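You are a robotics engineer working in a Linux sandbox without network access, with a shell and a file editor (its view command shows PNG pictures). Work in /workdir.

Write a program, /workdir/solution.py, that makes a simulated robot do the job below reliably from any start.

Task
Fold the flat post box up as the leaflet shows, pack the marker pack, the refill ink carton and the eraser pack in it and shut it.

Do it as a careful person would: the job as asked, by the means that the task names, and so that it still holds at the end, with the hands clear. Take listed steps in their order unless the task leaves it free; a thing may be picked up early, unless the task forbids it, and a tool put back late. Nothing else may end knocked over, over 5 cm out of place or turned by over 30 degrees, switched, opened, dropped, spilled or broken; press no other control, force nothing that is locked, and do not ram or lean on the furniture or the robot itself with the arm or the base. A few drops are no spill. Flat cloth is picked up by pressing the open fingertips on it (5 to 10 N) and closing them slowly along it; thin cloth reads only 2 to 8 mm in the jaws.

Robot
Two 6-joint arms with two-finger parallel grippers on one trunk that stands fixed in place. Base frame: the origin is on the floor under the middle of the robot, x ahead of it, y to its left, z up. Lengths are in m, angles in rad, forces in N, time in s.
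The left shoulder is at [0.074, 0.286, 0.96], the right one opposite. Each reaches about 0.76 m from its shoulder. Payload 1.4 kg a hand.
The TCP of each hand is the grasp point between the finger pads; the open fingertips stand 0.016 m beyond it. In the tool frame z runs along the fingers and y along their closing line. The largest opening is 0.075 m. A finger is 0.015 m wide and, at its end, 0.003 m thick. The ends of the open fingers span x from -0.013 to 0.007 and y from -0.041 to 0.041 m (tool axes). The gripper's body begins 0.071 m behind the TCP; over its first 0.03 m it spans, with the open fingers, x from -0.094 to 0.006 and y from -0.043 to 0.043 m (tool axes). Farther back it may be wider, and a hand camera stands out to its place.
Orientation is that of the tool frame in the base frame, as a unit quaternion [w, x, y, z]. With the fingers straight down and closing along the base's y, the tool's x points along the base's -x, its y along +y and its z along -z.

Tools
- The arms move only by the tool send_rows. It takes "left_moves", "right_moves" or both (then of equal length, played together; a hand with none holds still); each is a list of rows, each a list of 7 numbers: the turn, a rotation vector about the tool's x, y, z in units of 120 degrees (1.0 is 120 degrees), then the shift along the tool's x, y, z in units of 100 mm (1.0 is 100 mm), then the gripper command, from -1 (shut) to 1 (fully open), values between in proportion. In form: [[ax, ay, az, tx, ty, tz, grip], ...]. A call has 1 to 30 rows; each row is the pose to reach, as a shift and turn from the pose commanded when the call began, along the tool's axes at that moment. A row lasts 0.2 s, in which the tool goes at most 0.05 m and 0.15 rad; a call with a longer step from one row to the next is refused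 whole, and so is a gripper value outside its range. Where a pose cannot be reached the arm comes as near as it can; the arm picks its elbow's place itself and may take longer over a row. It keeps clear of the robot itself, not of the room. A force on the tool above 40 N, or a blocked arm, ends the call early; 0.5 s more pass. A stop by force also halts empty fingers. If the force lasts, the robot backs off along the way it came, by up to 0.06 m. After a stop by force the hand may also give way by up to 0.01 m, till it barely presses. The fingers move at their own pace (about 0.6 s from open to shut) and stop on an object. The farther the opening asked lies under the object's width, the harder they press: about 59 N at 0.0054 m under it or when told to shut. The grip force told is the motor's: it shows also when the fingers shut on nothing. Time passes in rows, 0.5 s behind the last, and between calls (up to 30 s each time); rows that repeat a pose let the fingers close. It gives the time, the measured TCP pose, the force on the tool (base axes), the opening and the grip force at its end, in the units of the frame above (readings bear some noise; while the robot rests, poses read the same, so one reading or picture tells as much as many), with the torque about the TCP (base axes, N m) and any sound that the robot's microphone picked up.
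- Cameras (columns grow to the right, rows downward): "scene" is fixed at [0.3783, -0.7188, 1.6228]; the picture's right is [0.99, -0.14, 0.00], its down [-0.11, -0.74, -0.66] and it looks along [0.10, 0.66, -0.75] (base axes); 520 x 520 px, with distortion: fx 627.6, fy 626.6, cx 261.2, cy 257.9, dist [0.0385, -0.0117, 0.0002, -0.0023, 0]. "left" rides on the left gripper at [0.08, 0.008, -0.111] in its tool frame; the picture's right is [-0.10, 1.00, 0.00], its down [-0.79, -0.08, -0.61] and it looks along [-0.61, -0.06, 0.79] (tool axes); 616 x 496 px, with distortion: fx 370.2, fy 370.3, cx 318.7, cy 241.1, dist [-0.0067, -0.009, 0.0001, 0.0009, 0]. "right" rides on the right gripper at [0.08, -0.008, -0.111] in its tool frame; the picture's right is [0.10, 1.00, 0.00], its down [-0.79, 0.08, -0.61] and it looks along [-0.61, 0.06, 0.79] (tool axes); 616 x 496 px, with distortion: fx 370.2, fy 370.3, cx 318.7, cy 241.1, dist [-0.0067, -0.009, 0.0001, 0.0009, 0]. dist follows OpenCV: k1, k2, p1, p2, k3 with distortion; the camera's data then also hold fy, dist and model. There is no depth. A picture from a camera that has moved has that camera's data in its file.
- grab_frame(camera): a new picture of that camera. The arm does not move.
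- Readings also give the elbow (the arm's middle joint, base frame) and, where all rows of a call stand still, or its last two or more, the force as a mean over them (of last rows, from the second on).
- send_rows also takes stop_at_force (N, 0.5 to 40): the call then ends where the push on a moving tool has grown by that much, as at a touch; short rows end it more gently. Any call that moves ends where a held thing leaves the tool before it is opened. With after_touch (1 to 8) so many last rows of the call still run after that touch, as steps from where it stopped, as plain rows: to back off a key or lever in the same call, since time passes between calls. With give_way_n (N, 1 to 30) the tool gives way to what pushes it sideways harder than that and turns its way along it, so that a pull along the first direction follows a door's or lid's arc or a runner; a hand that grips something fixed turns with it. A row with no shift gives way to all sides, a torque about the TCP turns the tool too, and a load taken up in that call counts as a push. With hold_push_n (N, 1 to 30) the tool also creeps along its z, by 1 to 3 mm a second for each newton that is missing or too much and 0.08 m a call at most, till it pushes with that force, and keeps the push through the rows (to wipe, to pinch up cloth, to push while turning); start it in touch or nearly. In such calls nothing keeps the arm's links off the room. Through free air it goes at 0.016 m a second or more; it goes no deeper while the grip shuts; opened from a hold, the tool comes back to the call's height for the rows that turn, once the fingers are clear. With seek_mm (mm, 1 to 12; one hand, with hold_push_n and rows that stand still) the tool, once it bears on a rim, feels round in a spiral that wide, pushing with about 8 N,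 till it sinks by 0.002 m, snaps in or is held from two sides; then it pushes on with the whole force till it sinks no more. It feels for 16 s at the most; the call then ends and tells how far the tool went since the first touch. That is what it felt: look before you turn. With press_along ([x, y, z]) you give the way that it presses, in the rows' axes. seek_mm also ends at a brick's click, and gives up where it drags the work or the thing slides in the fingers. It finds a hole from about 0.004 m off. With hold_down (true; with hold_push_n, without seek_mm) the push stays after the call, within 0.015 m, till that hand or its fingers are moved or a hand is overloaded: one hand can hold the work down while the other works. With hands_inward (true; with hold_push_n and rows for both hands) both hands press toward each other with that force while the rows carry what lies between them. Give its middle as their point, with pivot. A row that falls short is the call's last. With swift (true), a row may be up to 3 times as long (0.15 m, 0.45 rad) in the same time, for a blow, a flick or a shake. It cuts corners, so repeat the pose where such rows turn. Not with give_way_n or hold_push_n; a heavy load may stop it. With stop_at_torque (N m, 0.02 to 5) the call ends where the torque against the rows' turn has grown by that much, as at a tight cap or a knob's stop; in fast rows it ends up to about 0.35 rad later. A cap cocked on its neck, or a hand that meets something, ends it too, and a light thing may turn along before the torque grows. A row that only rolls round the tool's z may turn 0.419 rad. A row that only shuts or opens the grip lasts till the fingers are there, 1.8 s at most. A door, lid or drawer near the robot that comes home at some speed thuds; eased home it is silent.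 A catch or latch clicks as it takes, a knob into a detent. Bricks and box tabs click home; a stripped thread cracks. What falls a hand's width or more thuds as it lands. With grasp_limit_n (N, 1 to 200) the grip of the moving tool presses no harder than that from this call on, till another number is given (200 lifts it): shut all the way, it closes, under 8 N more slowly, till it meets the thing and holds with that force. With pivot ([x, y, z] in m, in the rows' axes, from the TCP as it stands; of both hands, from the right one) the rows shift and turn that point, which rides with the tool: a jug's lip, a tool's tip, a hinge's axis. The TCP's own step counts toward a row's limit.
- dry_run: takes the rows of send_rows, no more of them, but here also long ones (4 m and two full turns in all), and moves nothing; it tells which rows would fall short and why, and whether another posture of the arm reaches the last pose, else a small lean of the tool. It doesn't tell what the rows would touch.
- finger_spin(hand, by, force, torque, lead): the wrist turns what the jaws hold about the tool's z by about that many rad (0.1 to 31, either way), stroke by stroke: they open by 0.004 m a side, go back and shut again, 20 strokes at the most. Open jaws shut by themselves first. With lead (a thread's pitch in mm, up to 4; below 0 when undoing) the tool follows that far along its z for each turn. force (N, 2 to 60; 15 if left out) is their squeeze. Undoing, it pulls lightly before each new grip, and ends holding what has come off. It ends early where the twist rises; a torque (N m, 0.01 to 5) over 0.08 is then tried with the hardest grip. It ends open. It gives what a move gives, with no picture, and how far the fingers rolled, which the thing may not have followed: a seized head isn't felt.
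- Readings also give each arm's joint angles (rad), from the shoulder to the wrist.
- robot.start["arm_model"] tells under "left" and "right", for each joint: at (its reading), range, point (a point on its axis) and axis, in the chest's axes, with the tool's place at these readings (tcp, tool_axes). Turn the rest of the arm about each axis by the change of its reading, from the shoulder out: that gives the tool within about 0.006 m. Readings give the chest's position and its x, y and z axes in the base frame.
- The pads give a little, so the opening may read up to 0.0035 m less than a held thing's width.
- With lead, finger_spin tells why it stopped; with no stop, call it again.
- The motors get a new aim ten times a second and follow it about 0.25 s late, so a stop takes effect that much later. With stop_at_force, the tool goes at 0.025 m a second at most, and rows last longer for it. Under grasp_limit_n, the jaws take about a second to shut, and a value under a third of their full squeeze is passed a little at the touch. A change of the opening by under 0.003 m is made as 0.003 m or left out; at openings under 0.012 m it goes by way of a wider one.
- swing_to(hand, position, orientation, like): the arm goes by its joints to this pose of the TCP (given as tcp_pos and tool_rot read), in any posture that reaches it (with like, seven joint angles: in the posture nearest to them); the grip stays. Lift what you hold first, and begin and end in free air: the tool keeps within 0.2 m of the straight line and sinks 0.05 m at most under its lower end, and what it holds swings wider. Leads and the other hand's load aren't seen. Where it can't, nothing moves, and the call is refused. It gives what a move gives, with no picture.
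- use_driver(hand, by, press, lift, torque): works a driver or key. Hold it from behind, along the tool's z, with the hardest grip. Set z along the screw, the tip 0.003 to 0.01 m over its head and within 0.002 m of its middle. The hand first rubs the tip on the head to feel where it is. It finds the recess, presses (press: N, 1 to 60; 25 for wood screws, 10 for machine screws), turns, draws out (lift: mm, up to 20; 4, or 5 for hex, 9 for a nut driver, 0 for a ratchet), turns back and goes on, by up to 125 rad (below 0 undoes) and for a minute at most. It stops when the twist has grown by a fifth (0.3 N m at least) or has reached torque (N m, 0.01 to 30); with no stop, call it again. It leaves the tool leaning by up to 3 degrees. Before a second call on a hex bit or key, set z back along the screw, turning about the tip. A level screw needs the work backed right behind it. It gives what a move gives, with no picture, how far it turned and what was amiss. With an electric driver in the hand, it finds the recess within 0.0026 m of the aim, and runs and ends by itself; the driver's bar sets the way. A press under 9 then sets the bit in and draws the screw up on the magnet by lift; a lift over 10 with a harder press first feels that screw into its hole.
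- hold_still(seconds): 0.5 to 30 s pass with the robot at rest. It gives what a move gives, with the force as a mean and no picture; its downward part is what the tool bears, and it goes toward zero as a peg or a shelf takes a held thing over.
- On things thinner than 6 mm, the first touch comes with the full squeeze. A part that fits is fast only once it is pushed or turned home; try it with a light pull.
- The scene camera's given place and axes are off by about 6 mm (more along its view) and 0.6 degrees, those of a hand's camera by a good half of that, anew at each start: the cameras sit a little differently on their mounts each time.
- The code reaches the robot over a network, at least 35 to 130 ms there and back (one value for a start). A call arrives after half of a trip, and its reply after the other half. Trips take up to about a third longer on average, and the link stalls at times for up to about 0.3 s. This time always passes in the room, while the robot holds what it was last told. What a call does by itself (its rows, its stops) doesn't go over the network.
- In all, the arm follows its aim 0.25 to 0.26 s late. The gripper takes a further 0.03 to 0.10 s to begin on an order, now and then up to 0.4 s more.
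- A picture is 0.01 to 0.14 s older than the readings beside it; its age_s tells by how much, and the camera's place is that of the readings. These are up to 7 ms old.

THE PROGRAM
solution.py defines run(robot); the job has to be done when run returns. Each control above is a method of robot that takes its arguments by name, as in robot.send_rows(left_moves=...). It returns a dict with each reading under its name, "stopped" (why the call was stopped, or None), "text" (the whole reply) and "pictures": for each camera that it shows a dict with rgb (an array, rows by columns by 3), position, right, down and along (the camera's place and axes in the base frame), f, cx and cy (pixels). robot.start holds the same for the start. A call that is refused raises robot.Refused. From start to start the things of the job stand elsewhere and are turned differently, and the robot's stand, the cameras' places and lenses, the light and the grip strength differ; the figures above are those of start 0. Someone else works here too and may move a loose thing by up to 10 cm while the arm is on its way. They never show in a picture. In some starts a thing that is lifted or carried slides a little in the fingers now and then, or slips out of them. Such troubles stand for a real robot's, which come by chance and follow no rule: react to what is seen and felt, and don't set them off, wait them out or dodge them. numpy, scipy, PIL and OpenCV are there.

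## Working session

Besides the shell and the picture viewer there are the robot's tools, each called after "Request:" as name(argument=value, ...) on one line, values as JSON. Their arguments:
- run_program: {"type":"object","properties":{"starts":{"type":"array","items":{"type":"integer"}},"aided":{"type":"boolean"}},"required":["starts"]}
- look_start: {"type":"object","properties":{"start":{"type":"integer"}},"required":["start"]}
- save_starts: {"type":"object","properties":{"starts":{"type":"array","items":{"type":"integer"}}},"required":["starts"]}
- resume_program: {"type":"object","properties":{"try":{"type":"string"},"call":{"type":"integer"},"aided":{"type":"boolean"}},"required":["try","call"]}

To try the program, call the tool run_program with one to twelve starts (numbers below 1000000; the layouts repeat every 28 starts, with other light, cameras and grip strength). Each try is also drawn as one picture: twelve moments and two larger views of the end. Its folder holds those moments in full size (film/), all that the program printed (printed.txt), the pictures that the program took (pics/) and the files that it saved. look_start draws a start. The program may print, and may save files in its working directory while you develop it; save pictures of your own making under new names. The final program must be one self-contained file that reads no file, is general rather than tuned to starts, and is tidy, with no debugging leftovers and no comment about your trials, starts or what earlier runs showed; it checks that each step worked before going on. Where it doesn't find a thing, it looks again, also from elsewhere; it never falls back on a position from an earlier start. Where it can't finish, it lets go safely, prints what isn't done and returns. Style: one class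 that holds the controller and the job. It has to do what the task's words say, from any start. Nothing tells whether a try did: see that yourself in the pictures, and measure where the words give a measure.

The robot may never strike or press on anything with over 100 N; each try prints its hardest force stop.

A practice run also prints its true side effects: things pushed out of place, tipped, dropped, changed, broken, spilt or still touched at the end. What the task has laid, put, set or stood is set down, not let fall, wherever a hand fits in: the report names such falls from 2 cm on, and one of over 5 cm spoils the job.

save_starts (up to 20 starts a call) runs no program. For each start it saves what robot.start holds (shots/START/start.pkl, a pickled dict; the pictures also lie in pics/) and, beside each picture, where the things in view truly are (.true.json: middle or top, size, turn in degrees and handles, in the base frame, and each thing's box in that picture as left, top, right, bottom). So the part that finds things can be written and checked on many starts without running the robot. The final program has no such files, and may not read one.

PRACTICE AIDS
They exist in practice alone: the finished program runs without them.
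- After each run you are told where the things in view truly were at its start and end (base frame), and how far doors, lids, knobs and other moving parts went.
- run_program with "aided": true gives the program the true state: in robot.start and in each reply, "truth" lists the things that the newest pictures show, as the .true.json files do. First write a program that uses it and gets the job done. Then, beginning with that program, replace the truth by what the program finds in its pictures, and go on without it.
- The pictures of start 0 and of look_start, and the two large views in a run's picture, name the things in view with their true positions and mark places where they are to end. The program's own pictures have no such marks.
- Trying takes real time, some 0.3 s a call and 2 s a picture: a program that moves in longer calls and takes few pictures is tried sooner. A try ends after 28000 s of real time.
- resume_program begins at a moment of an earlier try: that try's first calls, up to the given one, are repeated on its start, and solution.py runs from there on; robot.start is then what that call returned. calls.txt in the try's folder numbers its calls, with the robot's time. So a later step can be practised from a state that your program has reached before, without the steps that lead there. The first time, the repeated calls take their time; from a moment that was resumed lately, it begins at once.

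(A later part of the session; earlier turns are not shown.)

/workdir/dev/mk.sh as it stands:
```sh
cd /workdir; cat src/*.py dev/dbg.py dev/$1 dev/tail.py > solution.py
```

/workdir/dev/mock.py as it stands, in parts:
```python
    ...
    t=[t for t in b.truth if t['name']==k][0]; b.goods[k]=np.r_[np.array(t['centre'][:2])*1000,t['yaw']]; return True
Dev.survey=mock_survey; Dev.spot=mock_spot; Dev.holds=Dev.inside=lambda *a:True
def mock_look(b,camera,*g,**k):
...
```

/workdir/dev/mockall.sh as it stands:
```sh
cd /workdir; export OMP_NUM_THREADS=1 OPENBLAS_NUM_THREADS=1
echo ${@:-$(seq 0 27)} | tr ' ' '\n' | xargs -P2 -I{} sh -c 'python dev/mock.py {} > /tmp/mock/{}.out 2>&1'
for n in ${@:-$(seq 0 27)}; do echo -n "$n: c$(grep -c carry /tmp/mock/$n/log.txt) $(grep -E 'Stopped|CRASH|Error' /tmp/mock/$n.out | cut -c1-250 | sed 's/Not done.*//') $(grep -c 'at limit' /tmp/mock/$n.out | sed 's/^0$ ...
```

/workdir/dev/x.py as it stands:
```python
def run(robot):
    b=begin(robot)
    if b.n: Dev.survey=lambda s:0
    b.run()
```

```bash
cd /workdir && cat src/a_geometry.py src/a_hunt.py
```

```text
"""Folds a flat post box, packs three goods in it and shuts it.

Lengths are in mm, hinge angles in degrees, joint angles in rad and forces in N. The box frame
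has its origin on the table under the middle of the base: u runs toward the lid, v to the left.
"""
import re
from collections import namedtuple
from contextlib import suppress
from itertools import permutations, product, starmap
from operator import itemgetter

import cv2
import numpy as np
from scipy.ndimage import binary_fill_holes, binary_opening, distance_transform_edt
from scipy.optimize import least_squares
from scipy.spatial.transform import Rotation

U, V, UP = np.eye(3)
TABLE = 740.0


# ---------------------------------------------------------------- rigid motions

def unit(v):
    return v / np.linalg.norm(v, axis=-1, keepdims=True)


def dot(a, b):
    return (a * b).sum(-1)


def rot(axis, degrees=1.0):
    return cv2.Rodrigues(np.asarray(axis, float) * np.radians(degrees))[0]


def turn_of(R):
    """Rotation vector in degrees."""
    return np.degrees(Rotation.from_matrix(R[:3, :3]).as_rotvec())


def pose(R=np.eye(3), p=(0, 0, 0)):
    T = np.eye(4)
    T[:3, :3], T[:3, 3] = R, p
    return T


def inv(T):
    return pose(T[:3, :3].T, -T[:3, :3].T @ T[:3, 3])


def apply(T, points):
    return np.asarray(points, float) @ T[:3, :3].T + T[:3, 3]


def about(point, axis, degrees):
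    """Turns round a line; degrees may be an array."""
    angle, X = np.radians(degrees)[..., None, None], np.zeros((4, 4))
    X[:3, :3] = [[0, -axis[2], axis[1]], [axis[2], 0, -axis[0]], [-axis[1], axis[0], 0]]
    X[:3, 3] = -X[:3, :3] @ point
    return np.eye(4) + np.sin(angle) * X + (1 - np.cos(angle)) * (X @ X)


def blend(A, B, share):
    return pose(A[:3, :3] @ rot(turn_of(inv(A) @ B), share), A[:3, 3] + (B - A)[:3, 3] * share)


def on_table(x, y, heading):
    T = about(UP, UP, heading)
    T[..., 0, 3], T[..., 1, 3], T[..., 2, 3] = x, y, TABLE
    return T


def wrap(degrees):
    return (degrees + 180) % 360 - 180


# ---------------------------------------------------------------- the arms

SIDE = {"left": 1, "right": -1}
OTHER = {"left": "right", "right": "left"}
LOWEST = np.array([-2.58, -1.536, 0.035, -1.536, 0.035, -2.059])
HIGHEST = np.array([3.02, 2.059, 3.054, 1.536, 3.107, 2.059])
PARKED = np.array([-0.85, 0.15, 1.65, 1.2, 1.57, 0.0])
STIFFNESS = np.array([75, 75, 75, 36, 15, 11]) * 1000.0  # N mm / rad
DEAD_BAND = np.array([4.4, 16, 8.5, 10, 10.5, 7.5]) / 1000  # friction, as joint lag
DROOP = np.array([0, 2.5, 1, 0, 0, 0]) / 1000
OPEN = 75.0
TIP = 16.0  # the fingertips lie this far beyond the TCP
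TOE, HEEL = 7.0, -6.0  # ends of the flat fingertip along the tool's x
FINGER = np.array([(-31, 0, -19), (HEEL, 0, TIP), (TOE, 0, TIP), (TOE, 2.7, TIP), (TOE, 7.5, -11),
                   (TOE, 21.7, -45)])  # outline as the hand's own camera sees it
FINGER_BALLS = np.array([(0, 0, 2, 14), (-15, 0, -24, 24), (-55, 0, -48, 26), (-8, 0, -52, 24),
                         (-84, 0, -52, 18)], float)
BODY_BALLS = np.array([(-20, 0, -82, 40), (-68, 0, -82, 40), (-44, 0, -122, 33), (-44, 0, -166, 40),
                       (85, 0, -120, 22), (35, 0, -115, 14)], float)
LINK_RADII = np.array([43, 45, 42, 52, 68, 55, 50, 45], float)
PLATFORM = np.array([(-20, 0, 878), (150, 400, 25)], float)  # middle and half size


def solve(hand, T, offsets=0.0):
    """Joint angles for tool poses, their distance from the limits, and points along the links."""
    s, x, z = SIDE[hand], T[..., :3, 0], T[..., :3, 2]
    base, upper, fore = np.array([60, 300 * s, 960.0]), 264.0, 252.24
    wrist = T[..., :3, 3] - 166.3 * z - 44 * x
    out = unit((wrist - base) * [1, 1, 0])

    def ray(angle):
        return out * np.sin(angle)[..., None] + UP * np.cos(angle)[..., None]

    pitch = np.arctan2(-z[..., 2], dot(z, out))
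    far = dot(wrist - base, out) - 20 - 74 * np.cos(pitch)
    high = wrist[..., 2] - base[2] + 74 * np.sin(pitch)
    span = np.hypot(far, high)
    lift = np.arctan2(far, high) - np.arccos(
        np.clip((upper ** 2 + span ** 2 - fore ** 2) / (2 * upper * span), -1, 1))
    bend = np.arccos(np.clip((span ** 2 - upper ** 2 - fore ** 2) / (2 * upper * fore), -1, 1))
    slope = lift + bend + 0.24017 - np.pi / 2
    q = np.stack([-s * np.arctan2(out[..., 1], out[..., 0]), lift, bend + 0.24017, pitch - slope,
                  np.pi / 2 + s * np.arcsin(np.clip(dot(z, np.cross(UP, out)), -1, 1)),
                  -s * np.arctan2(dot(np.cross(x, ray(pitch)), z), -dot(x, ray(pitch)))], -1)
    margin = np.minimum(np.minimum(q - offsets - LOWEST, HIGHEST - q + offsets).min(-1),
                        (upper + fore - 6 - span) / 180)
    elbow, joint = base + 20 * out + upper * ray(lift), wrist - 74 * ray(pitch + np.pi / 2)
    forearm = [joint + (elbow + 60 * ray(slope) - joint) * f for f in (0, 0.25, 0.5, 0.75)]
    links = [wrist + 60 * ray(pitch), *forearm, *(elbow - share * upper * ray(lift) for share in (0, 0.25, 0.5))]
    return q, margin, np.stack(links, -2)


def forward(hand, q):
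    """Tool poses and Jacobians at these joint angles."""
    s, T, lines = SIDE[hand], np.eye(4), []
    places = [(60, 960), (80, 960), (80, 1224), (325, 1284), (399, 1284), (434.3, 1284)]
    angles = np.moveaxis(np.degrees(q) - [0, 0, 90, 0, 90, 0], -1, 0)
    for (x, z), axis, angle in zip(places, (-s * UP, V, V, V, s * UP, -s * U), angles):
        T = T @ about((x, 300 * s, z), axis, angle)
        lines.append([T @ (x, 300 * s, z, 1), T @ (*axis, 0)])
    points, axes = np.moveaxis(lines, 0, -2)[..., :3]
    T = T @ pose(rot(V, 90), (565.3, 300 * s, 1240))
    return T, np.swapaxes(np.concatenate([np.cross(axes, T[..., None, :3, 3] - points), axes], -1), -1, -2)


def led(hand, T, force, offsets):
    """The poses that have to be commanded for the fingertips to exert these forces."""
    q = solve(hand, T)[0] - offsets
    return forward(hand, q + (force[..., None] * forward(hand, q)[1][..., :3, :]).sum(-2) / STIFFNESS)[0]


def arm_balls(hand, T, opening, offsets=0.0):
    """Joint margin and balls (x, y, z, radius) that cover the fingers, the hand and the arm."""
    _, margin, links = solve(hand, T, offsets)
    local = np.vstack([FINGER_BALLS, FINGER_BALLS, BODY_BALLS])
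    jaw = np.repeat([0.5, -0.5, 0], [len(FINGER_BALLS), len(FINGER_BALLS), len(BODY_BALLS)])
    middles = local[:, :3] @ np.swapaxes(T[..., :3, :3], -1, -2) + T[..., None, :3, 3]
    middles = middles + np.multiply.outer(opening, jaw)[..., None] * T[..., None, :3, 1]
    middles = np.concatenate([middles, links], -2)
    radii = np.broadcast_to(np.r_[local[:, 3], LINK_RADII], middles.shape[:-1])
    return margin, np.concatenate([middles, radii[..., None]], -1)


def gap(a, b):
    """Smallest distance between two sets of balls."""
    p, q = a[..., :3], b[..., :3]
    squares = dot(p, p)[..., :, None] + dot(q, q)[..., None, :] - 2 * p @ np.swapaxes(q, -1, -2)
    return (np.sqrt(np.abs(squares)) - a[..., :, None, 3] - b[..., None, :, 3]).min((-1, -2), initial=1000)


def from_base(hand, points):
    """The level way from an arm's base to points."""
    return points[..., :2] - (60, 300 * SIDE[hand])


def bearing(way):
    return np.degrees(np.arctan2(way[1], way[0]))


def off_body(balls):
    """How far the balls are outside the margin that the robot keeps round its platform."""
    distances = np.linalg.norm(np.maximum(np.abs(balls[..., :3] - PLATFORM[0]) - PLATFORM[1], 0), axis=-1)
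    return (distances - balls[..., 3]).min(-1) - 34


def stance(heading=0.0, pitch=0.0, lean=0.0):
    """Tool axes: fingers down and closing across the heading, then pointing ahead by pitch and
    to the left by lean."""
    return rot(UP, heading) @ rot(U, lean) @ rot(V, 180 - pitch)


def aim(R, point, opening, force=(0, 0, 0), at=None, lead=0.0):
    """A waypoint: the middle between the fingertips (or a spot that much nearer to their toes) is
    at the point and exerts the force, there or at another point."""
    T = pose(R, point - R @ [lead, 0, TIP])
    return T, np.r_[opening, force, np.cross((point if at is None else at) - T[:3, 3], force)]


def lowest(R):
    """Where the fingertip is lowest, between heel and toe."""
    return np.clip(-60 * R[2, 0], HEEL / 2, TOE)


def shifted(waypoint, shift=(0, 0, 0), opening=None):
    """The same waypoint moved along, without its force."""
    T, effort = waypoint
    return pose(p=shift) @ T, np.r_[effort[0] if opening is None else opening, np.zeros(6)]


# ---------------------------------------------------------------- the box

CARD = 2.8


def cut_blank():
    """Name -> parent, point on the hinge, hinge axis and flat outline of each panel."""
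    def mirror(points):
        return [(u, -v) for u, v in points[::-1]]

    def strip(parent, u, axis, *half):
        return parent, np.array([u, 0, CARD / 2]), axis, [*half, *mirror(half)]

    panels = {"base": strip(None, 0, V, (61.6, 91.5), (-61.6, 91.5)),
              "front": strip("base", -61.6, V, (-61.6, 92.8), (-109.6, 92.8)),
              "top": strip("front", -109.6, V, (-109.6, 89.2), (-116.5, 89.2)),
              "inner": strip("top", -116.5, V, (-116.5, 89.2), (-163.7, 86.3)),
              "back": strip("base", 61.6, -V, (109.6, 92), (61.6, 92)),
              "lid": strip("back", 109.6, -V, (222.8, 87.5), (109.6, 87.5)),
              "flap": strip("lid", 222.8, -V, (262.8, 71), (222.8, 82.5))}
    side = [(58.2, 91.5), (58.2, 139.8), (-58.3, 139.8), (-58.3, 91.5)]
    front_ear = [(-58.3, 94.6), (-58.3, 138.3), (-99.5, 138.3), (-119.3, 127.5), (-119.3, 94.6)]
    back_ear = [(113.5, 94.6), (113.5, 127.5), (94.5, 138.3), (58.2, 138.3), (58.2, 94.6)]
    wing = [(215.7, 87.5), (201, 127.6), (158, 127.6), (135, 114), (122, 103), (117.3, 95.5),
            (115.3, 87.5)]
    for which, s in SIDE.items():
        for name, parent, u, v, axis, outline in (
                ("side", "base", 0, 91.5, s * U, side),
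                ("front ear", which + " side", -58.3, 91.5, V, front_ear),
                ("back ear", which + " side", 58.2, 91.5, -V, back_ear),
                ("wing", "lid", 175, 86.8, s * U, wing)):
            panels[f"{which} {name}"] = (parent, np.array([u, v * s, CARD / 2]), axis,
                                         outline if s > 0 else mirror(outline))
    return panels


PANELS = cut_blank()
NAMES = list(PANELS)
HINGES = NAMES[1:]
WINGS = [which + " wing" for which in SIDE]
LOCKED = ["front", *(f"{which} {part}" for which in SIDE for part in ("side", "front ear"))]  # square once the tabs are home


def carries(hinge, panel):
    return panel is not None and (panel == hinge or carries(hinge, PANELS[panel][0]))


CARRIED = np.array([[carries(hinge, panel) for hinge in HINGES] for panel in NAMES])


def sample_edges():
    """Rows of panel number, u, v, outward direction and 'is a cut' along all edges of the blank."""
    def ring(points):
        return list(zip(points, points[1:] + points[:1]))

    edges = []
    for name, (_, _, _, outline) in PANELS.items():
        creases = [PANELS[h][1:3] for h in HINGES if name in (h, PANELS[h][0])]
        for a, b in ring(outline):
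            cut = not any(max(abs(np.cross([*end, 0] - point, axis)[2]) for end in (a, b)) < 1
                          for point, axis in creases)
            if name == "inner" and cut and a[0] == b[0]:
                edges += [(name, (a[0] - tab, v), (a[0] - tab, w), True) for v, w, tab in (
                    (86, 68, 0), (65, 35, 2.7), (32, -32, 0), (-35, -65, 2.7), (-68, -86, 0))]
            else:
                edges.append((name, a, b, cut))
    for v, w in ((32, 68.7), (-68.7, -32)):
        slot = [(-58.3, v), (-58.3, w), (-53.3, w), (-53.3, v)]
        edges += [("base", a, b, True) for a, b in ring(slot)]
    rows = []
    for name, a, b, cut in edges:
        way = np.subtract(b, a)
        count = max(1, int(np.linalg.norm(way) / 4))
        rows += [(NAMES.index(name), *(a + way * f), unit(way)[1], -unit(way)[0], cut)
                 for f in (np.arange(count) + 0.5) / count]
    return np.array(rows)


EDGES = sample_edges()


def panel_poses(angles):
    """Poses of all panels in the box frame."""
    poses = {"base": np.eye(4)}
    for name, angle in zip(HINGES, angles):
        parent, point, axis, _ = PANELS[name]
        poses[name] = poses[parent] @ about(point, axis, angle)
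    return np.array(list(poses.values()))


def visible_cuts(poses, eye):
    """Points on the cut edges that the eye sees, the edges' directions, the outward directions
    and the panel numbers. Once the lid's outside shows, the creases on top of the box count too."""
    eyes, tops = np.array([apply(inv(T), eye) for T in poses]), [NAMES.index("lid"), NAMES.index("top")]
    rows = EDGES[(EDGES[:, 5] > 0) | np.isin(EDGES[:, 0], tops) & (eyes[tops[0], 2] < 0)]
    panel = rows[:, 0].astype(int)
    face = np.where(eyes[panel, 2] > CARD / 2, CARD, 0)
    points = np.einsum("nij,nj->ni", poses[panel, :3], np.c_[rows[:, 1:3], face, np.ones(len(rows))])
    outward = np.einsum("nij,nj->ni", poses[panel, :3, :2], rows[:, 3:5])
    seen = np.ones(len(rows), bool)
    for i, name in enumerate(NAMES):
        local, corners = apply(inv(poses[i]), points), np.array(PANELS[name][3], float)
        normals = unit(np.roll(corners, -1, 0) - corners)[:, ::-1] * [1, -1]
        for z in (0, CARD):
            share = (z - local[:, 2]) / (eyes[i, 2] - local[:, 2] + 1e-9)
            hit = local[:, :2] + share[:, None] * (eyes[i, :2] - local[:, :2])
            inside = (hit @ normals.T - dot(corners, normals)).max(1) < 0.5
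            seen &= ~(inside & (share > 0.004) & (share < 1) & (panel != i))
    along = np.cross(poses[panel, :3, 2], outward)
    return points[seen], along[seen], outward[seen], panel[seen]


# ---------------------------------------------------------------- pictures

def told_pose(picture):
    a, _, b = np.linalg.svd(np.column_stack([picture[k] for k in ("right", "down", "along")]))
    return pose(a @ b, np.array(picture["position"]) * 1000)


def project(picture, camera, points):
    """Pixels of points; far outside the picture for points that the camera can't see."""
    local = apply(inv(camera), points)
    depth = np.maximum(local[..., 2], 1)
    x, y = local[..., 0] / depth + 100 * (depth < 20), local[..., 1] / depth
    k1, k2, p1, p2, _ = picture["dist"]
    r2 = np.minimum(x * x + y * y, 2)
    gain = 1 + k1 * r2 + k2 * r2 * r2 + 2 * np.clip(p1 * y + p2 * x, -0.1, 0.1)
    return np.stack([(x * gain + p2 * r2) * picture["f"] + picture["cx"],
                     (y * gain + p1 * r2) * picture["fy"] + picture["cy"]], -1)


def sample(image, pixels):
    """Values of an image at a grid of pixels; zero outside."""
    return cv2.remap(image, np.clip(pixels, -9, 9999).astype("f4"), None, cv2.INTER_LINEAR)


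def edge_normals(picture, camera, points, along):
    pixels = project(picture, camera, points)
    return pixels, unit(project(picture, camera, points + along) - pixels + 1e-9)[:, ::-1] * [1, -1]


def edge_strength(inside, outside):
    """How much two sets of features (see BoxPacker.features) look like the rim of a card face."""
    step = np.linalg.norm(inside[..., :3] - outside[..., :3], axis=-1)
    weight = np.minimum(inside[..., 4], outside[..., 4])
    return step * weight * (1 - 0.5 * outside[..., 3] * (outside[..., 0] > inside[..., 0]))




# ---------------------------------------------------------------- the table seen from above

MAP_CORNER, MAP_SIZE, CELL = np.array([0, -680]), (240, 370), 4.0
MAP = np.dstack([*(np.indices(MAP_SIZE).T * CELL + MAP_CORNER).T, np.full(MAP_SIZE, TABLE)])
TRAY = (260, 200, 9)
GOODS = {"marker pack": (142, 42, 18), "refill ink carton": (72, 26, 22), "eraser pack": (66, 34, 17)}
CORNERS = np.array(list(product((-0.5, 0.5), (-0.5, 0.5), (0, 1))))
FACES = [(0, 1, 3, 2), (4, 6, 7, 5), (0, 4, 5, 1), (2, 3, 7, 6), (0, 2, 6, 4), (1, 5, 7, 3)]
HUES = dict(zip(GOODS, ((228, 16), (356, 14), (138, 28))))


def rectangle(length, width, *_):
    return np.array([(1, 1), (-1, 1), (-1, -1), (1, -1)]) * (length, width) / 2


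def stamp(outlines, place, corner=MAP_CORNER, size=MAP_SIZE):
    """The cells that these outlines cover at that place."""
    cells = np.zeros(size, "u1")
    for outline in outlines:
        points = apply(on_table(*place), np.pad(outline, ((0, 0), (0, 1))))[:, :2]
        cv2.fillPoly(cells, [np.rint((points - corner)[:, ::-1] / CELL * 16).astype("i4")], 1, shift=4)
    return cells


def best_place(evidence, outlines, headings):
    """Where a flat shape stands out most from what is round it."""
    found = []
    for heading in headings:
        shape = stamp(outlines, (0, 0, heading), -80 * CELL, (161, 161))
        ring = cv2.dilate(shape, np.ones((9, 9), "u1")) - shape
        score = cv2.filter2D(evidence.astype("f4"), -1, shape / shape.sum() - ring / ring.sum(), borderType=cv2.BORDER_CONSTANT)
        found.append((score.max(), *MAP[np.unravel_index(score.argmax(), MAP_SIZE)][:2], heading))
    return np.array(max(found)[1:])


def distance_from(cells):
    return distance_transform_edt(~cells) * CELL if cells.any() else np.full(MAP_SIZE, 500.0)


def painted(rgb, name):
    """The pixels that have the colour of one of the goods."""
    hue, purity, value = cv2.split(cv2.cvtColor(rgb.astype("f4"), cv2.COLOR_RGB2HSV))
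    middle, reach = HUES[name]
    return (np.abs(wrap(hue - middle)) < reach) & (purity * value > 12 + np.minimum(0.35 * value, 30))


def likeness(picture, name):
    """How much each pixel speaks for one of the goods: 1 for its colour, less for the white of its label."""
    rgb = cv2.GaussianBlur(picture["rgb"].astype("f4"), (0, 0), 0.7)
    paint = (painted(rgb, name) * picture["shown"]).astype("f4")
    around = rgb[cv2.dilate(paint, np.ones((41, 41))) > cv2.dilate(paint, np.ones((9, 9)))]
    pale = rgb[..., 2] > np.maximum(min(1.35 * np.median(np.r_[around[:, 2], 255]), 235), 0.87 * rgb[..., 1])
    pale &= ~np.any([painted(rgb, other) for other in GOODS], 0)
    return picture["shown"] * cv2.morphologyEx(np.select([paint > 0, pale], [1, 0.4], -0.5), cv2.MORPH_CLOSE, np.ones((3, 3)))


def coverage(evidence, corners):
    """The sum of the evidence within the silhouettes of cuboids, and their areas (Green's theorem)."""
    starts = corners[:, FACES]
    sides = np.roll(starts, -1, 2) - starts
    pixels = starts[..., None, :] + sides[..., None, :] * (np.arange(0.5, 20) / 20)[:, None]
    inside = np.minimum(pixels - (0.5, 0), (evidence.shape[1] - 1, np.inf)).reshape(len(corners), -1, 2)
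    sums = sample(np.cumsum(evidence, 1, "f4"), inside).reshape(pixels.shape[:-1])
    total, area = ((values.mean(-1) * sides[..., 1]).sum(-1) for values in (sums, pixels[..., 0]))
    return (total * (area > 0)).sum(1), np.maximum(area, 0).sum(1)
```

```bash
cd /workdir && sed -i 's/^Dev.survey=mock_survey; /Dev.off_grasp=lambda *a: np.zeros(3)\nDev.survey=mock_survey; /' dev/mock.py && sh dev/mk.sh x.py && (time sh dev/mockall.sh 1 3); cat src/a_paths.py
```

```text
1: c11 CRASH AttributeError("'Dev' object has no attribute 'put_in'") [('run', 2114), ('run', 1985), ('pack_goods', 1967), ('repeat', 1751), ('pack', 1952)] | 3: c7 CRASH AttributeError("'Dev' object has no attribute 'put_in'") [('run', 2114), ('run', 1985), ('pack_goods', 1967), ('repeat', 1751), ('pack', 1952)] | 
# ---------------------------------------------------------------- strokes of the hands
# Each function gives named lists of waypoints in the box frame for tool axes R.

# One way to do a step; holds are the ways in which the other hand may keep the blank still meanwhile,
# and sequels those in which it may finish the step while the first hand stays where its strokes end.
Way = namedtuple("Way", "name hand strokes keys cost holds sequels")
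# A hold that is only a makeshift counts as having little room.
Hold = namedtuple("Hold", "point R force opening shut room", defaults=(0, 0, 50))
HOVER = 55.0
LAST = {"front": "inner", "back": "flap"}  # the panels that end these two chains
PRISE = 9.0  # the push that lifts a flat edge
DWELL = 15  # rows for which a crease is kept bent, so that it springs back less
COUNTER = 0.3  # share of a push that the holding hand leans against
PACE = {"rock": 5, "prise": 5, "enter": 4, "hold": 9, "bend": 8, "roll": 8, "stand": 8, "press": 4, "release": 16}  # mm a row
AJAR = 85, 55, 57  # back wall, lid and flap when the tucking begins
# What the same hinges may show after a try at shutting, some with a spread of their own.
DOWN = ((88, 3), (96, 6), (84, 3)), ((87, 3), (76, 8), (80, 8))
SPRUNG = ((50, 3), (54, 4), 20), *(((49, 2), (lid, 4), (55, 6)) for lid in (42, 30, 18)), (20, 40, (55, 6))
GRIP_HEIGHT, GRIP_FORCE = 6.0, 14.0  # of the fingertips on the goods
SLOTS = dict(zip(GOODS, (((14, 0), (25, 0)), ((-21, 39), (-23, 39)), ((-22, -44), (-23, -36)))))  # on the way down, at rest
PRESSING = [stance(heading, pitch, lean) for heading in range(0, 360, 30)
            for pitch, lean in ((0, 0), (30, 0), (0, 30), (0, -30), (25, 30), (25, -30), (40, 0))]


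def press_holds(points, force, room=50):
    return [Hold((*point[:2], CARD), R, force, room=room) for point in points for R in PRESSING]


def grip_holds(points, force, heading=0):
    """Grips on a wall with the fingers clear of the back ears."""
    holds = [Hold(point, stance(heading + flip, pitch), force, 36) for point in points for flip in (0, 180) for pitch in (-12, 0, 20, 40)]
    outline = np.linspace(FINGER[[1, 2]], FINGER[[0, 4]], 8).reshape(-1, 3) - TIP * UP
    return [hold for hold in holds if all(u < 50 or z > 51 for u, _, z in outline @ hold.R.T + hold.point)]


FRONT_GRIPS = grip_holds([(-58, v, 28) for v in (-55, 0, 55)], 8, 90)
SIDE_GRIPS = grip_holds([(u, 92 * s, 25) for u in (-15, 15) for s in SIDE.values()], 18)
RIM_PRESSES = [Hold((-55.5, v, 53), rot(V, -42) @ stance(heading, pitch), 15, 8, 8)  # clear of the closing lid
               for v in (-40, 0, 40) for heading in (90, -90) for pitch in (0, 15, 30)]
BASE_PRESSES = [hold for hold in press_holds([(20, v) for v in (-30, 0, 30)], 21)  # clear of the upright lid
                if ((BODY_BALLS[:, :3] - TIP * UP) @ hold.R[0] + BODY_BALLS[:, 3]).max() < 50]


def clear_of_roll(hold):
    """Whether a holding hand stays out of the sweep of the front wall's inner half."""
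    balls = np.vstack([FINGER_BALLS, BODY_BALLS])
    u, v, z = ((balls[:, :3] - TIP * UP) @ hold.R.T + hold.point).T
    return (np.maximum(np.abs(v) - 89, np.hypot(u + 58, z - 50) - 48) > balls[:, 3]).all()


# A side that is held upright stops the front wall; one that leans out lets it pass.
ROLL_GRIPS = list(filter(clear_of_roll, grip_holds([(u, 92 * s, 25) for u in (15, 23) for s in SIDE.values()], 16)))


def key_poses(strokes):
    """A few of the poses that the strokes pass through, with the forces and the openings there."""
    path = sum(strokes.values(), [])
    keys = [shifted(path[0], UP * HOVER)]
    for T, effort in path:
        if all(np.abs(T - key)[:3].max(0) @ [40, 40, 40, 1] + 3 * np.abs(effort - other)[1:4].max() > 22 for key, other in keys):
            keys.append((T, effort))
    poses, efforts = map(np.array, zip(*keys))
    return poses, efforts[:, 1:4], efforts[:, 0]


def hinge_line(name, along):
    """A point on the hinge of a flat panel, the hinge's axis, the way out and how far the edge is."""
    _, point, axis, _ = PANELS[name]
    out, outline = np.cross(UP, axis), PANELS[LAST.get(name, name)][3]
    return point + along * np.abs(axis), axis, out, dot(outline - point[:2], out[:2]).max()


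def holding(hold):
    """Takes a standing wall between the fingers, or sets their tips on the card, and presses down."""
    def at(height, opening, force=0):
        return aim(hold.R, hold.point + height * UP, opening, -UP * force, lead=lowest(hold.R))

    wide, shut = hold.opening, hold.shut
    return {"hold": [at(3, wide), at(3, shut)] + [at(0, shut)] * (3 if wide > shut else 1) + [at(0, shut, hold.force)],
            "release": [at(0, shut), at(2, wide), at(4, wide), at(6, wide), shifted(at(6, wide), -60 * hold.R[:, 2])]}


def swinging(which, end, R):
    """Sweeps an ear between the fingers, pinches it and turns it round its corner, nearly up to its side."""
    away, inward = (-U if end == "front" else U), -SIDE[which] * V

    def turned(angle, opening, height=31, far=46, aside=0):
        Q = rot(np.cross(away, inward), angle)
        return aim(Q @ R, 58.3 * away - 91.5 * inward + Q @ (away * far - inward * aside) + height * UP, opening, lead=lowest(R))

    return {"grip": [turned(26, OPEN, far=11, aside=6), turned(26, 44, far=32), turned(26, 16), turned(26, 0), turned(26, 0)],
            "swing": [turned(angle, 0) for angle in np.linspace(26, 163, 12)] + [turned(163, 0)] * (DWELL if end == "back" else 1),
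            "release": [turned(angle, 0) for angle in np.linspace(163, 90, 5)]
            + [turned(90, 24), turned(90, 24), turned(90, 24, 75)]}


def folded(name, **angles):
    """Pose of a panel when the hinges have these angles."""
    return panel_poses([angles.get(hinge, 0) for hinge in HINGES])[NAMES.index(name)]


def with_finger(R, side, point, opening, force=(0, 0, 0)):
    """A waypoint with the tip of the finger that lies toward that side at the point."""
    across = R[:, 1] * np.sign(R[:, 1] @ side)
    return aim(R, point - across * opening / 2, opening, force, np.asarray(point), lowest(R))


def prising(name, along, R):
    """A finger's heel slides along the table against the edge of a flat panel. As the finger rocks
    onto its toe it takes the edge up; then it swivels under it and rises till the crease gives."""
    hinge, axis, out, length = hinge_line(name, along)

    def at(inside, height, push, down, pitch=0, swivel=8, lean=11):
        Q = rot(UP, swivel * np.sign(np.cross(R[:, 0], out)[2])) @ rot(axis, -lean) @ R @ rot(V, -pitch)
        heel = hinge * [1, 1, 0] + out * (length - inside) + UP * (height + max(0, (HEEL - TOE) * Q[2, 0]))
        return aim(Q, heel - 22 * Q[:, 1] * np.sign(Q[:, 1] @ out), 44, -push * out - down * UP, heel, HEEL)

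    rises = [at(3 + 0.7 * height ** 2 / length, height, np.interp(height, (15, 35, 100), (20, 13, 6)),
                np.interp(height, (0, 15), (6, -130 / length)), 26, -10, 24) for height in length * np.array([0, 0.15, 0.4, 0.7])]
    return {"push": [at(-7, 5, 0, 0), at(-7, 0, 0, 3), at(0, 0, 9, 4), at(0, 0, 20, 7)],
            "rock": [at(0, 0, 20, 7), at(0, 0, 20, 6.5, 26)], "prise": rises}


def bending(name, along, R, now):
    """A finger's pad lifts the edge of a side, gets behind it and bends it so far over that it
    springs back to upright."""
    hinge, axis, out, length = hinge_line(name, along)

    def at(angle, force=(0, 0, 0), drop=0.0, outside=0.0):
        point = hinge + rot(axis, angle) @ (out * length - UP * CARD / 2) - drop * rot(axis, max(angle, 80)) @ out
        return with_finger(rot(axis, -np.interp(angle, (20, 90), (22, 0))) @ R, out, point + out * outside,
                           np.interp(angle, (30, 90), (44, 34)), force)

    def behind(angle, force=5.0):
        way = rot(axis, angle) @ (UP - out * np.interp(angle, (30, 90), (1.2, 0.15)))
        return at(angle, way * force, np.interp(angle, (95, 130), (15, 12)))

    return {"enter": [at(now, drop=-5, outside=14), at(now, drop=15, outside=14), at(now, drop=15)],
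            "bend": [behind(angle) for angle in (32, 50, 70, 90, 110, 128, 145, 158) if angle > now + 4],
            "dwell": [behind(158)] * DWELL,
            "release": [behind(133, 2.5), behind(108, 1), at(78, drop=10, outside=4), shifted(at(78, outside=4), 40 * UP)]}


def rolling(along, R, tilt, front, now):
    """The back of one finger pushes the upper half of the front wall over, then straight down, as a wall
    that is pushed in swings the ears into its way. The other finger backs the wall, the sooner the more
    the hand is tilted, and the jaws squeeze both halves together."""
    def behind(front, over, opening, force=0, ahead=0, tilt=tilt):
        point = apply(chained("inner", front, 0.6 * over, 0.4 * over), (-144 if force else -140, along, 0))
        return with_finger(rot(V, -tilt) @ R, U, point + ahead * U, opening, rot(V, min(front + 0.85 * over, 180)) @ UP * force)

    def backing(u, z, opening, force):
        return with_finger(rot(V, -33) @ R, -U, (u, along, z), opening, force * U)

    if now > 75:
        bend = [backing(-112, 26, OPEN, 0), backing(-85, 30, OPEN, 2), backing(-63, 37, OPEN, 7), backing(-63, 37, 38, 7)]
        roll = [behind(90, 118, 37, 9)]
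    else:
        bend = [behind(front, now, 14, 0, -50, 0), behind(front, now, 14, 0, -8, 0), behind(70, now + 8, 30, tilt=0)]
        bend += [behind(90, over, 60, 7, ahead, tilt * min(over / 68, 1)) for over, ahead in ((20, 5), (45, 3), (68, -1), (90, -3))
                 if now + 10 <= over <= max(now + 35, 68)]
        roll = [behind(90, 95, 64 - tilt, 9, -2), behind(90, 118, 48 - tilt / 2, 9)]
    return {"bend": bend, "roll": roll + [behind(90, 135, 31, 9, tilt=tilt / 2)],
            "squeeze": [aim(R, np.array([u, along, 16]), opening, -force * UP, lead=lowest(R))
                        for u, opening, force in ((-50, 28, 7), (-54, 18, 5), (-58, 0, 2), (-58, 0, 2), (-58, 0, 2))]}


def pinched(name, along, R, first, second, angle, force=(0, 0, 0), opening=0):
    """A waypoint with the last panel of a chain between the fingers."""
    hinge, _, out, _ = hinge_line(name, along)
    T = chained(name, first, second, angle)
    tilt = Rotation.align_vectors([T[:3, 2]], [-out])[0].as_matrix()
    return aim(tilt @ R, apply(T, hinge + 24 * out), opening, force, lead=lowest(R))


def pinching(name, along, R, first, second, now):
    """Brings one finger under the last panel of a chain, and pinches it."""
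    hinge, _, out, length = hinge_line(name, along)
    slope = now + (first + second) * ("wing" not in name)
    angle = now - slope + np.interp(slope, (0, 70, 125), (42, 70, 125))
    shut = [pinched(name, along, R, first, second, angle, opening=opening) for opening in (14, 0, 0)]

    def under(far):
        u, v, z = apply(chained(name, first, second, now), hinge + far * out - 13 * UP)
        return with_finger(shut[0][0][:3, :3], out, (u, v, max(z, 0)), 44, -3 * UP * (z < 0))

    return [under(length + 20), under(length - 6)] + shut


def withdrawing(rest):
    return [rest] + [shifted(rest, -far * rest[0][:3, 2], 36) for far in (0, 4, 60)]


def erecting(along, R, *now):
    """Pulls the front wall upright by its inner half."""
    def held(front, over, force=0):
        return pinched("inner", along, R, front, over / 2, over / 2, rot(V, front) @ (UP - 0.6 * U) * force)

    return {"grip": pinching("inner", along, R, *now), "bend": [held(25, 30, 5), held(60, 15, 5), held(88, 6, 6)],
            "release": withdrawing(held(50, 25))}


def lifting(along, R, *now):
    """Pulls the lid up taut by its flap, which bends the crease of the back wall, then turns the flap in.
    A lid that stands up already is laid back straight away."""
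    def held(back, lid, flap, pull=0, press=0):
        return pinched("flap", along, R, back, lid, flap, rot(-V, back + lid) @ U * pull - press * UP)

    if sum(now[:2]) > 75:
        path, rest = [held(35, 30, 50), held(20, 20, 70, press=2), held(8, 8, 96, press=3)], held(20, 20, 58)
    else:
        path = [held(18, 30, 0, 2), held(22, 50, 0, 5), held(58, 17, 0, 8), held(58, 17, 0, 8), held(40, 20, 0), held(10, 12, 60, press=3)]
        rest = held(5, 7, 60)
    return {"grip": pinching("flap", along, R, *now), "turn": path + [held(0, 0, 112, press=5)] * 2, "release": withdrawing(rest)}


def pulling(name, along, R, back, lid, now):
    """Pinches a wing of the raised lid and turns it up while it lays the lid down. Then
    one fingertip stands on the lid, and the other closes on the panel and presses it nearly flat."""
    hinge, axis, out, _ = hinge_line(name, along)

    def standing(angle, force, height=0, lever=32):
        span, rise = 58 - lever * np.cos(np.radians(183 - angle)), 32 * np.sin(np.radians(183 - angle)) - 2.2
        return with_finger(rot(axis, np.degrees(np.arctan2(rise, span))) @ R, -out, hinge - 58 * out + UP * (CARD / 2 + height),
                           np.hypot(span, rise), -force * UP - 3.5 * out * (height < 10))

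    return {"grip": pinching(name, along, R, back, lid, now),
            "pull": [pinched(name, along, R, back * share, lid * share, max(angle, now), -force * UP)
                     for share, angle, force in ((0.7, 65, 3), (0.35, 85, 5), (0, 112, 5))],
            "bend": [standing(75, 1, 7)],
            "stand": [standing(75, 5), standing(75, 20)],
            "press": [standing(angle, 20) for angle in (100, 120, 135, 150, 170)] + [standing(178, 20, lever=40)] * 3,
            "release": [standing(140, 14), standing(80, 4), standing(80, 0, 65)]}


def shutting(along, R, back, lid):
    """The shut fingers lift the lid by its front corner, then push low on it, so that the back wall
    stands up before the lid comes down. Later one stands on the table and the other is a fence for the box."""
    def at(back, lid, far, force=0.0, drag=0.3, shift=(0, 0, 0)):
        Q, (u, v, z) = rot(V, 36) @ R, apply(folded("lid", back=back, lid=lid), (109.6 + far, along, 0)) + shift
        return aim(Q, np.array([u, v, max(z, 2)]), 0, rot(-V, back + lid) @ (UP + U * drag) * force, lead=lowest(Q))

    def behind(u, z, opening=OPEN, force=0, tilt=18):
        return with_finger(rot(V, tilt) @ R, U, (u, along, z), opening, -force * (UP + 0.2 * U))

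    if back + lid < 65:
        strokes = {"enter": [at(back, lid, 113, shift=(40, 0, 10)), at(back, lid, 113, shift=(26, 0, -16)),
                             at(back, lid, 113, 1, -0.5, (-4, 0, -16))],
                   "raise": [at(max(back, 35), max(lid, 25), 85, 2), at(65, max(lid, 22), 38, 3)]}
    else:
        strokes = {"enter": [at(back, lid, 30, shift=(45, 0, 20)), at(back, lid, 22, shift=(14, 0, 0))],
                   "raise": [at(80, lid, 22, 4)]}
    return {**strokes, "bend": [at(90, max(lid, 28), 36, 6), at(90, max(lid, 45), 38, 7)],
            "slide": [at(90, max(lid, 50), 46, 5), at(86, max(lid, 59), 60, 3, -0.3)],
            "leave": [behind(55, 100, 0, tilt=36), behind(166, 48)],
            "fence": [behind(166, 12), behind(138, 7), behind(138, 0), behind(138, 0, force=18)]}


def tucking(along, R):
    """The front fingertip turns the flap in till it lies against its pad, and takes it down behind the
    front wall, while the rear one keeps the lid from rising. The pad leaves outward, as it would pull
    the flap up again, and the rear finger takes the lid down and presses it home."""
    def front(point, tilt, inward=0.0, down=0.0, opening=55):
        return with_finger(rot(V, -tilt) @ R, -U, point + along * V, opening, np.array([inward, 0, -down]))

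    def rear(z, down=0.0):
        return with_finger(R, U, (-28, along, z), 66, -down * UP)

    return {"touch": [front(flap_spot(*AJAR) + 16 * UP, 18), front(flap_spot(*AJAR) + (1, 0, -4), 18, 0.5, 1.5)],
            "catch": [front(flap_spot(85, 61, 66), 18, 0.5, 3)],
            "bend": [front((-56, 0, 86), 9, 3, 4), front((-47, 0, 81), 1, 5, 5), front((-39, 0, 77), -1, 5.5, 5),
                     front((-41, 0, 66), 6, 5.5, 5), front((-44, 0, 51), 15, 5, 6)],
            "hop": [front((-48, 0, 56), 7, 2, 5, 58), front((-62, 0, 59), -1, 0, 5, 70), front((-74, 0, 58), -4, 0, 6, 74),
                    front((-80, 0, 66), 0, opening=74), rear(72)],
            "press": [rear(50, 5), rear(50, 9)], "release": [rear(z) for z in (52, 58, 120)]}


def pressing(along, R):
    """The fingertips lie across the top of the doubled front wall and press on it, harder and harder."""
    def at(height, force=0):
        return aim(R, np.array([-56.5, along, 52 + height]), 5, force * (0.15 * U - UP), lead=lowest(R))

    return {"land": [at(12), at(0, 4)], "press": [at(0, force) for force in (12, 16, 21)]}


def chained(name, first, second, angle):
    """Pose of a panel that hangs on two others, for the angles of the three hinges."""
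    parent = PANELS[name][0]
    return folded(name, **{PANELS[parent][0]: first, parent: second, name: angle})


def way_of(name, hand, strokes, cost=0.0, holds=(), sequels=()):
    return Way(name, hand, strokes, key_poses(strokes), cost, holds, sequels)


def picking(name, R, play):
    """Takes one of the goods across its width, in its own frame."""
    def at(z, opening):
        return aim(R, (GRIP_HEIGHT + z + abs(R[2, 1]) * wide / 2.5) * UP, opening)

    wide, pitch = GOODS[name][1] + play, -np.degrees(R[2, 0])
    lookout = np.array([np.sign(R[0, 0]) * (25 + 2.4 * pitch), -90 * R[1, 2], 80])
    return {"view": [aim(R @ rot(V, min(pitch, 28)), lookout, OPEN)],
            "reach": [at(66, OPEN), at(52, wide), at(0, wide)], "grip": [at(0, 0)] * 3 + [at(25, 0)],
            "lift": [at(55, 0), shifted(at(95, 0), R[:, 2] * (-100, -100, 0))]}


def drawing(name, distance):
    """Draws one of the goods nearer with the fingertips on its top; the frame's x points away from the arm."""
    def at(x, z, force=0):
        return aim(R, np.array([x, 0, GOODS[name][2] + z]), 8, -force * (UP + 0.4 * U), lead=TOE)

    R = stance(0, np.interp(distance, (640, 700), (40, 53)))
    return [at(-8, 45), at(-8, 0), at(-8, 0, 8), at(-65, 0, 8), at(-65, 0), at(-65, 60)]


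def placing(name, R):
    """Lowers one of the goods clear of the walls, shifts it to its place and sets it down."""
    def at(place, z, opening=0, force=0):
        return aim(R, np.array([*place, CARD + GRIP_HEIGHT + z]), opening, -force * UP)

    (entry, rest), loose = SLOTS[name], GOODS[name][1] + 7
    return {"lower": [at(entry, 55), at(entry, 13), at(rest, 11), at(rest, 0, 0, 2)],
            "release": [at(rest, 0, loose)] * 3 + [at(rest, 22, loose), at(entry, 60, loose), at((0, 0), 95, OPEN)]}


def firmness(hand, points):
    """A stretched arm presses less firmly; this counts like room."""
    return np.interp(np.linalg.norm(from_base(hand, points), axis=-1), (590, 625, 640, 740), (50, 16, 8, 0))


def thrust(hand, points, forces):
    """An arm can't push hard straight away from its shoulder and keep its fingertips down; this counts like room."""
    outward = dot(np.asarray(forces)[..., :2], unit(from_base(hand, points)))
    return np.interp(outward, (11, 15, 17, 20), (50, 16, 8, 4))


def flap_spot(back, lid, flap):
    """The place on the flap's outside by which it is tucked in."""
    return apply(chained("flap", back, lid, flap), (251, 0, 0))


def lid_guess(back, lid, flap):
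    return {"back": back, "lid": lid, "flap": flap, **dict.fromkeys(WINGS, (92, 3))}


real	1m47.079s
user	2m46.026s
sys	0m5.804s
```

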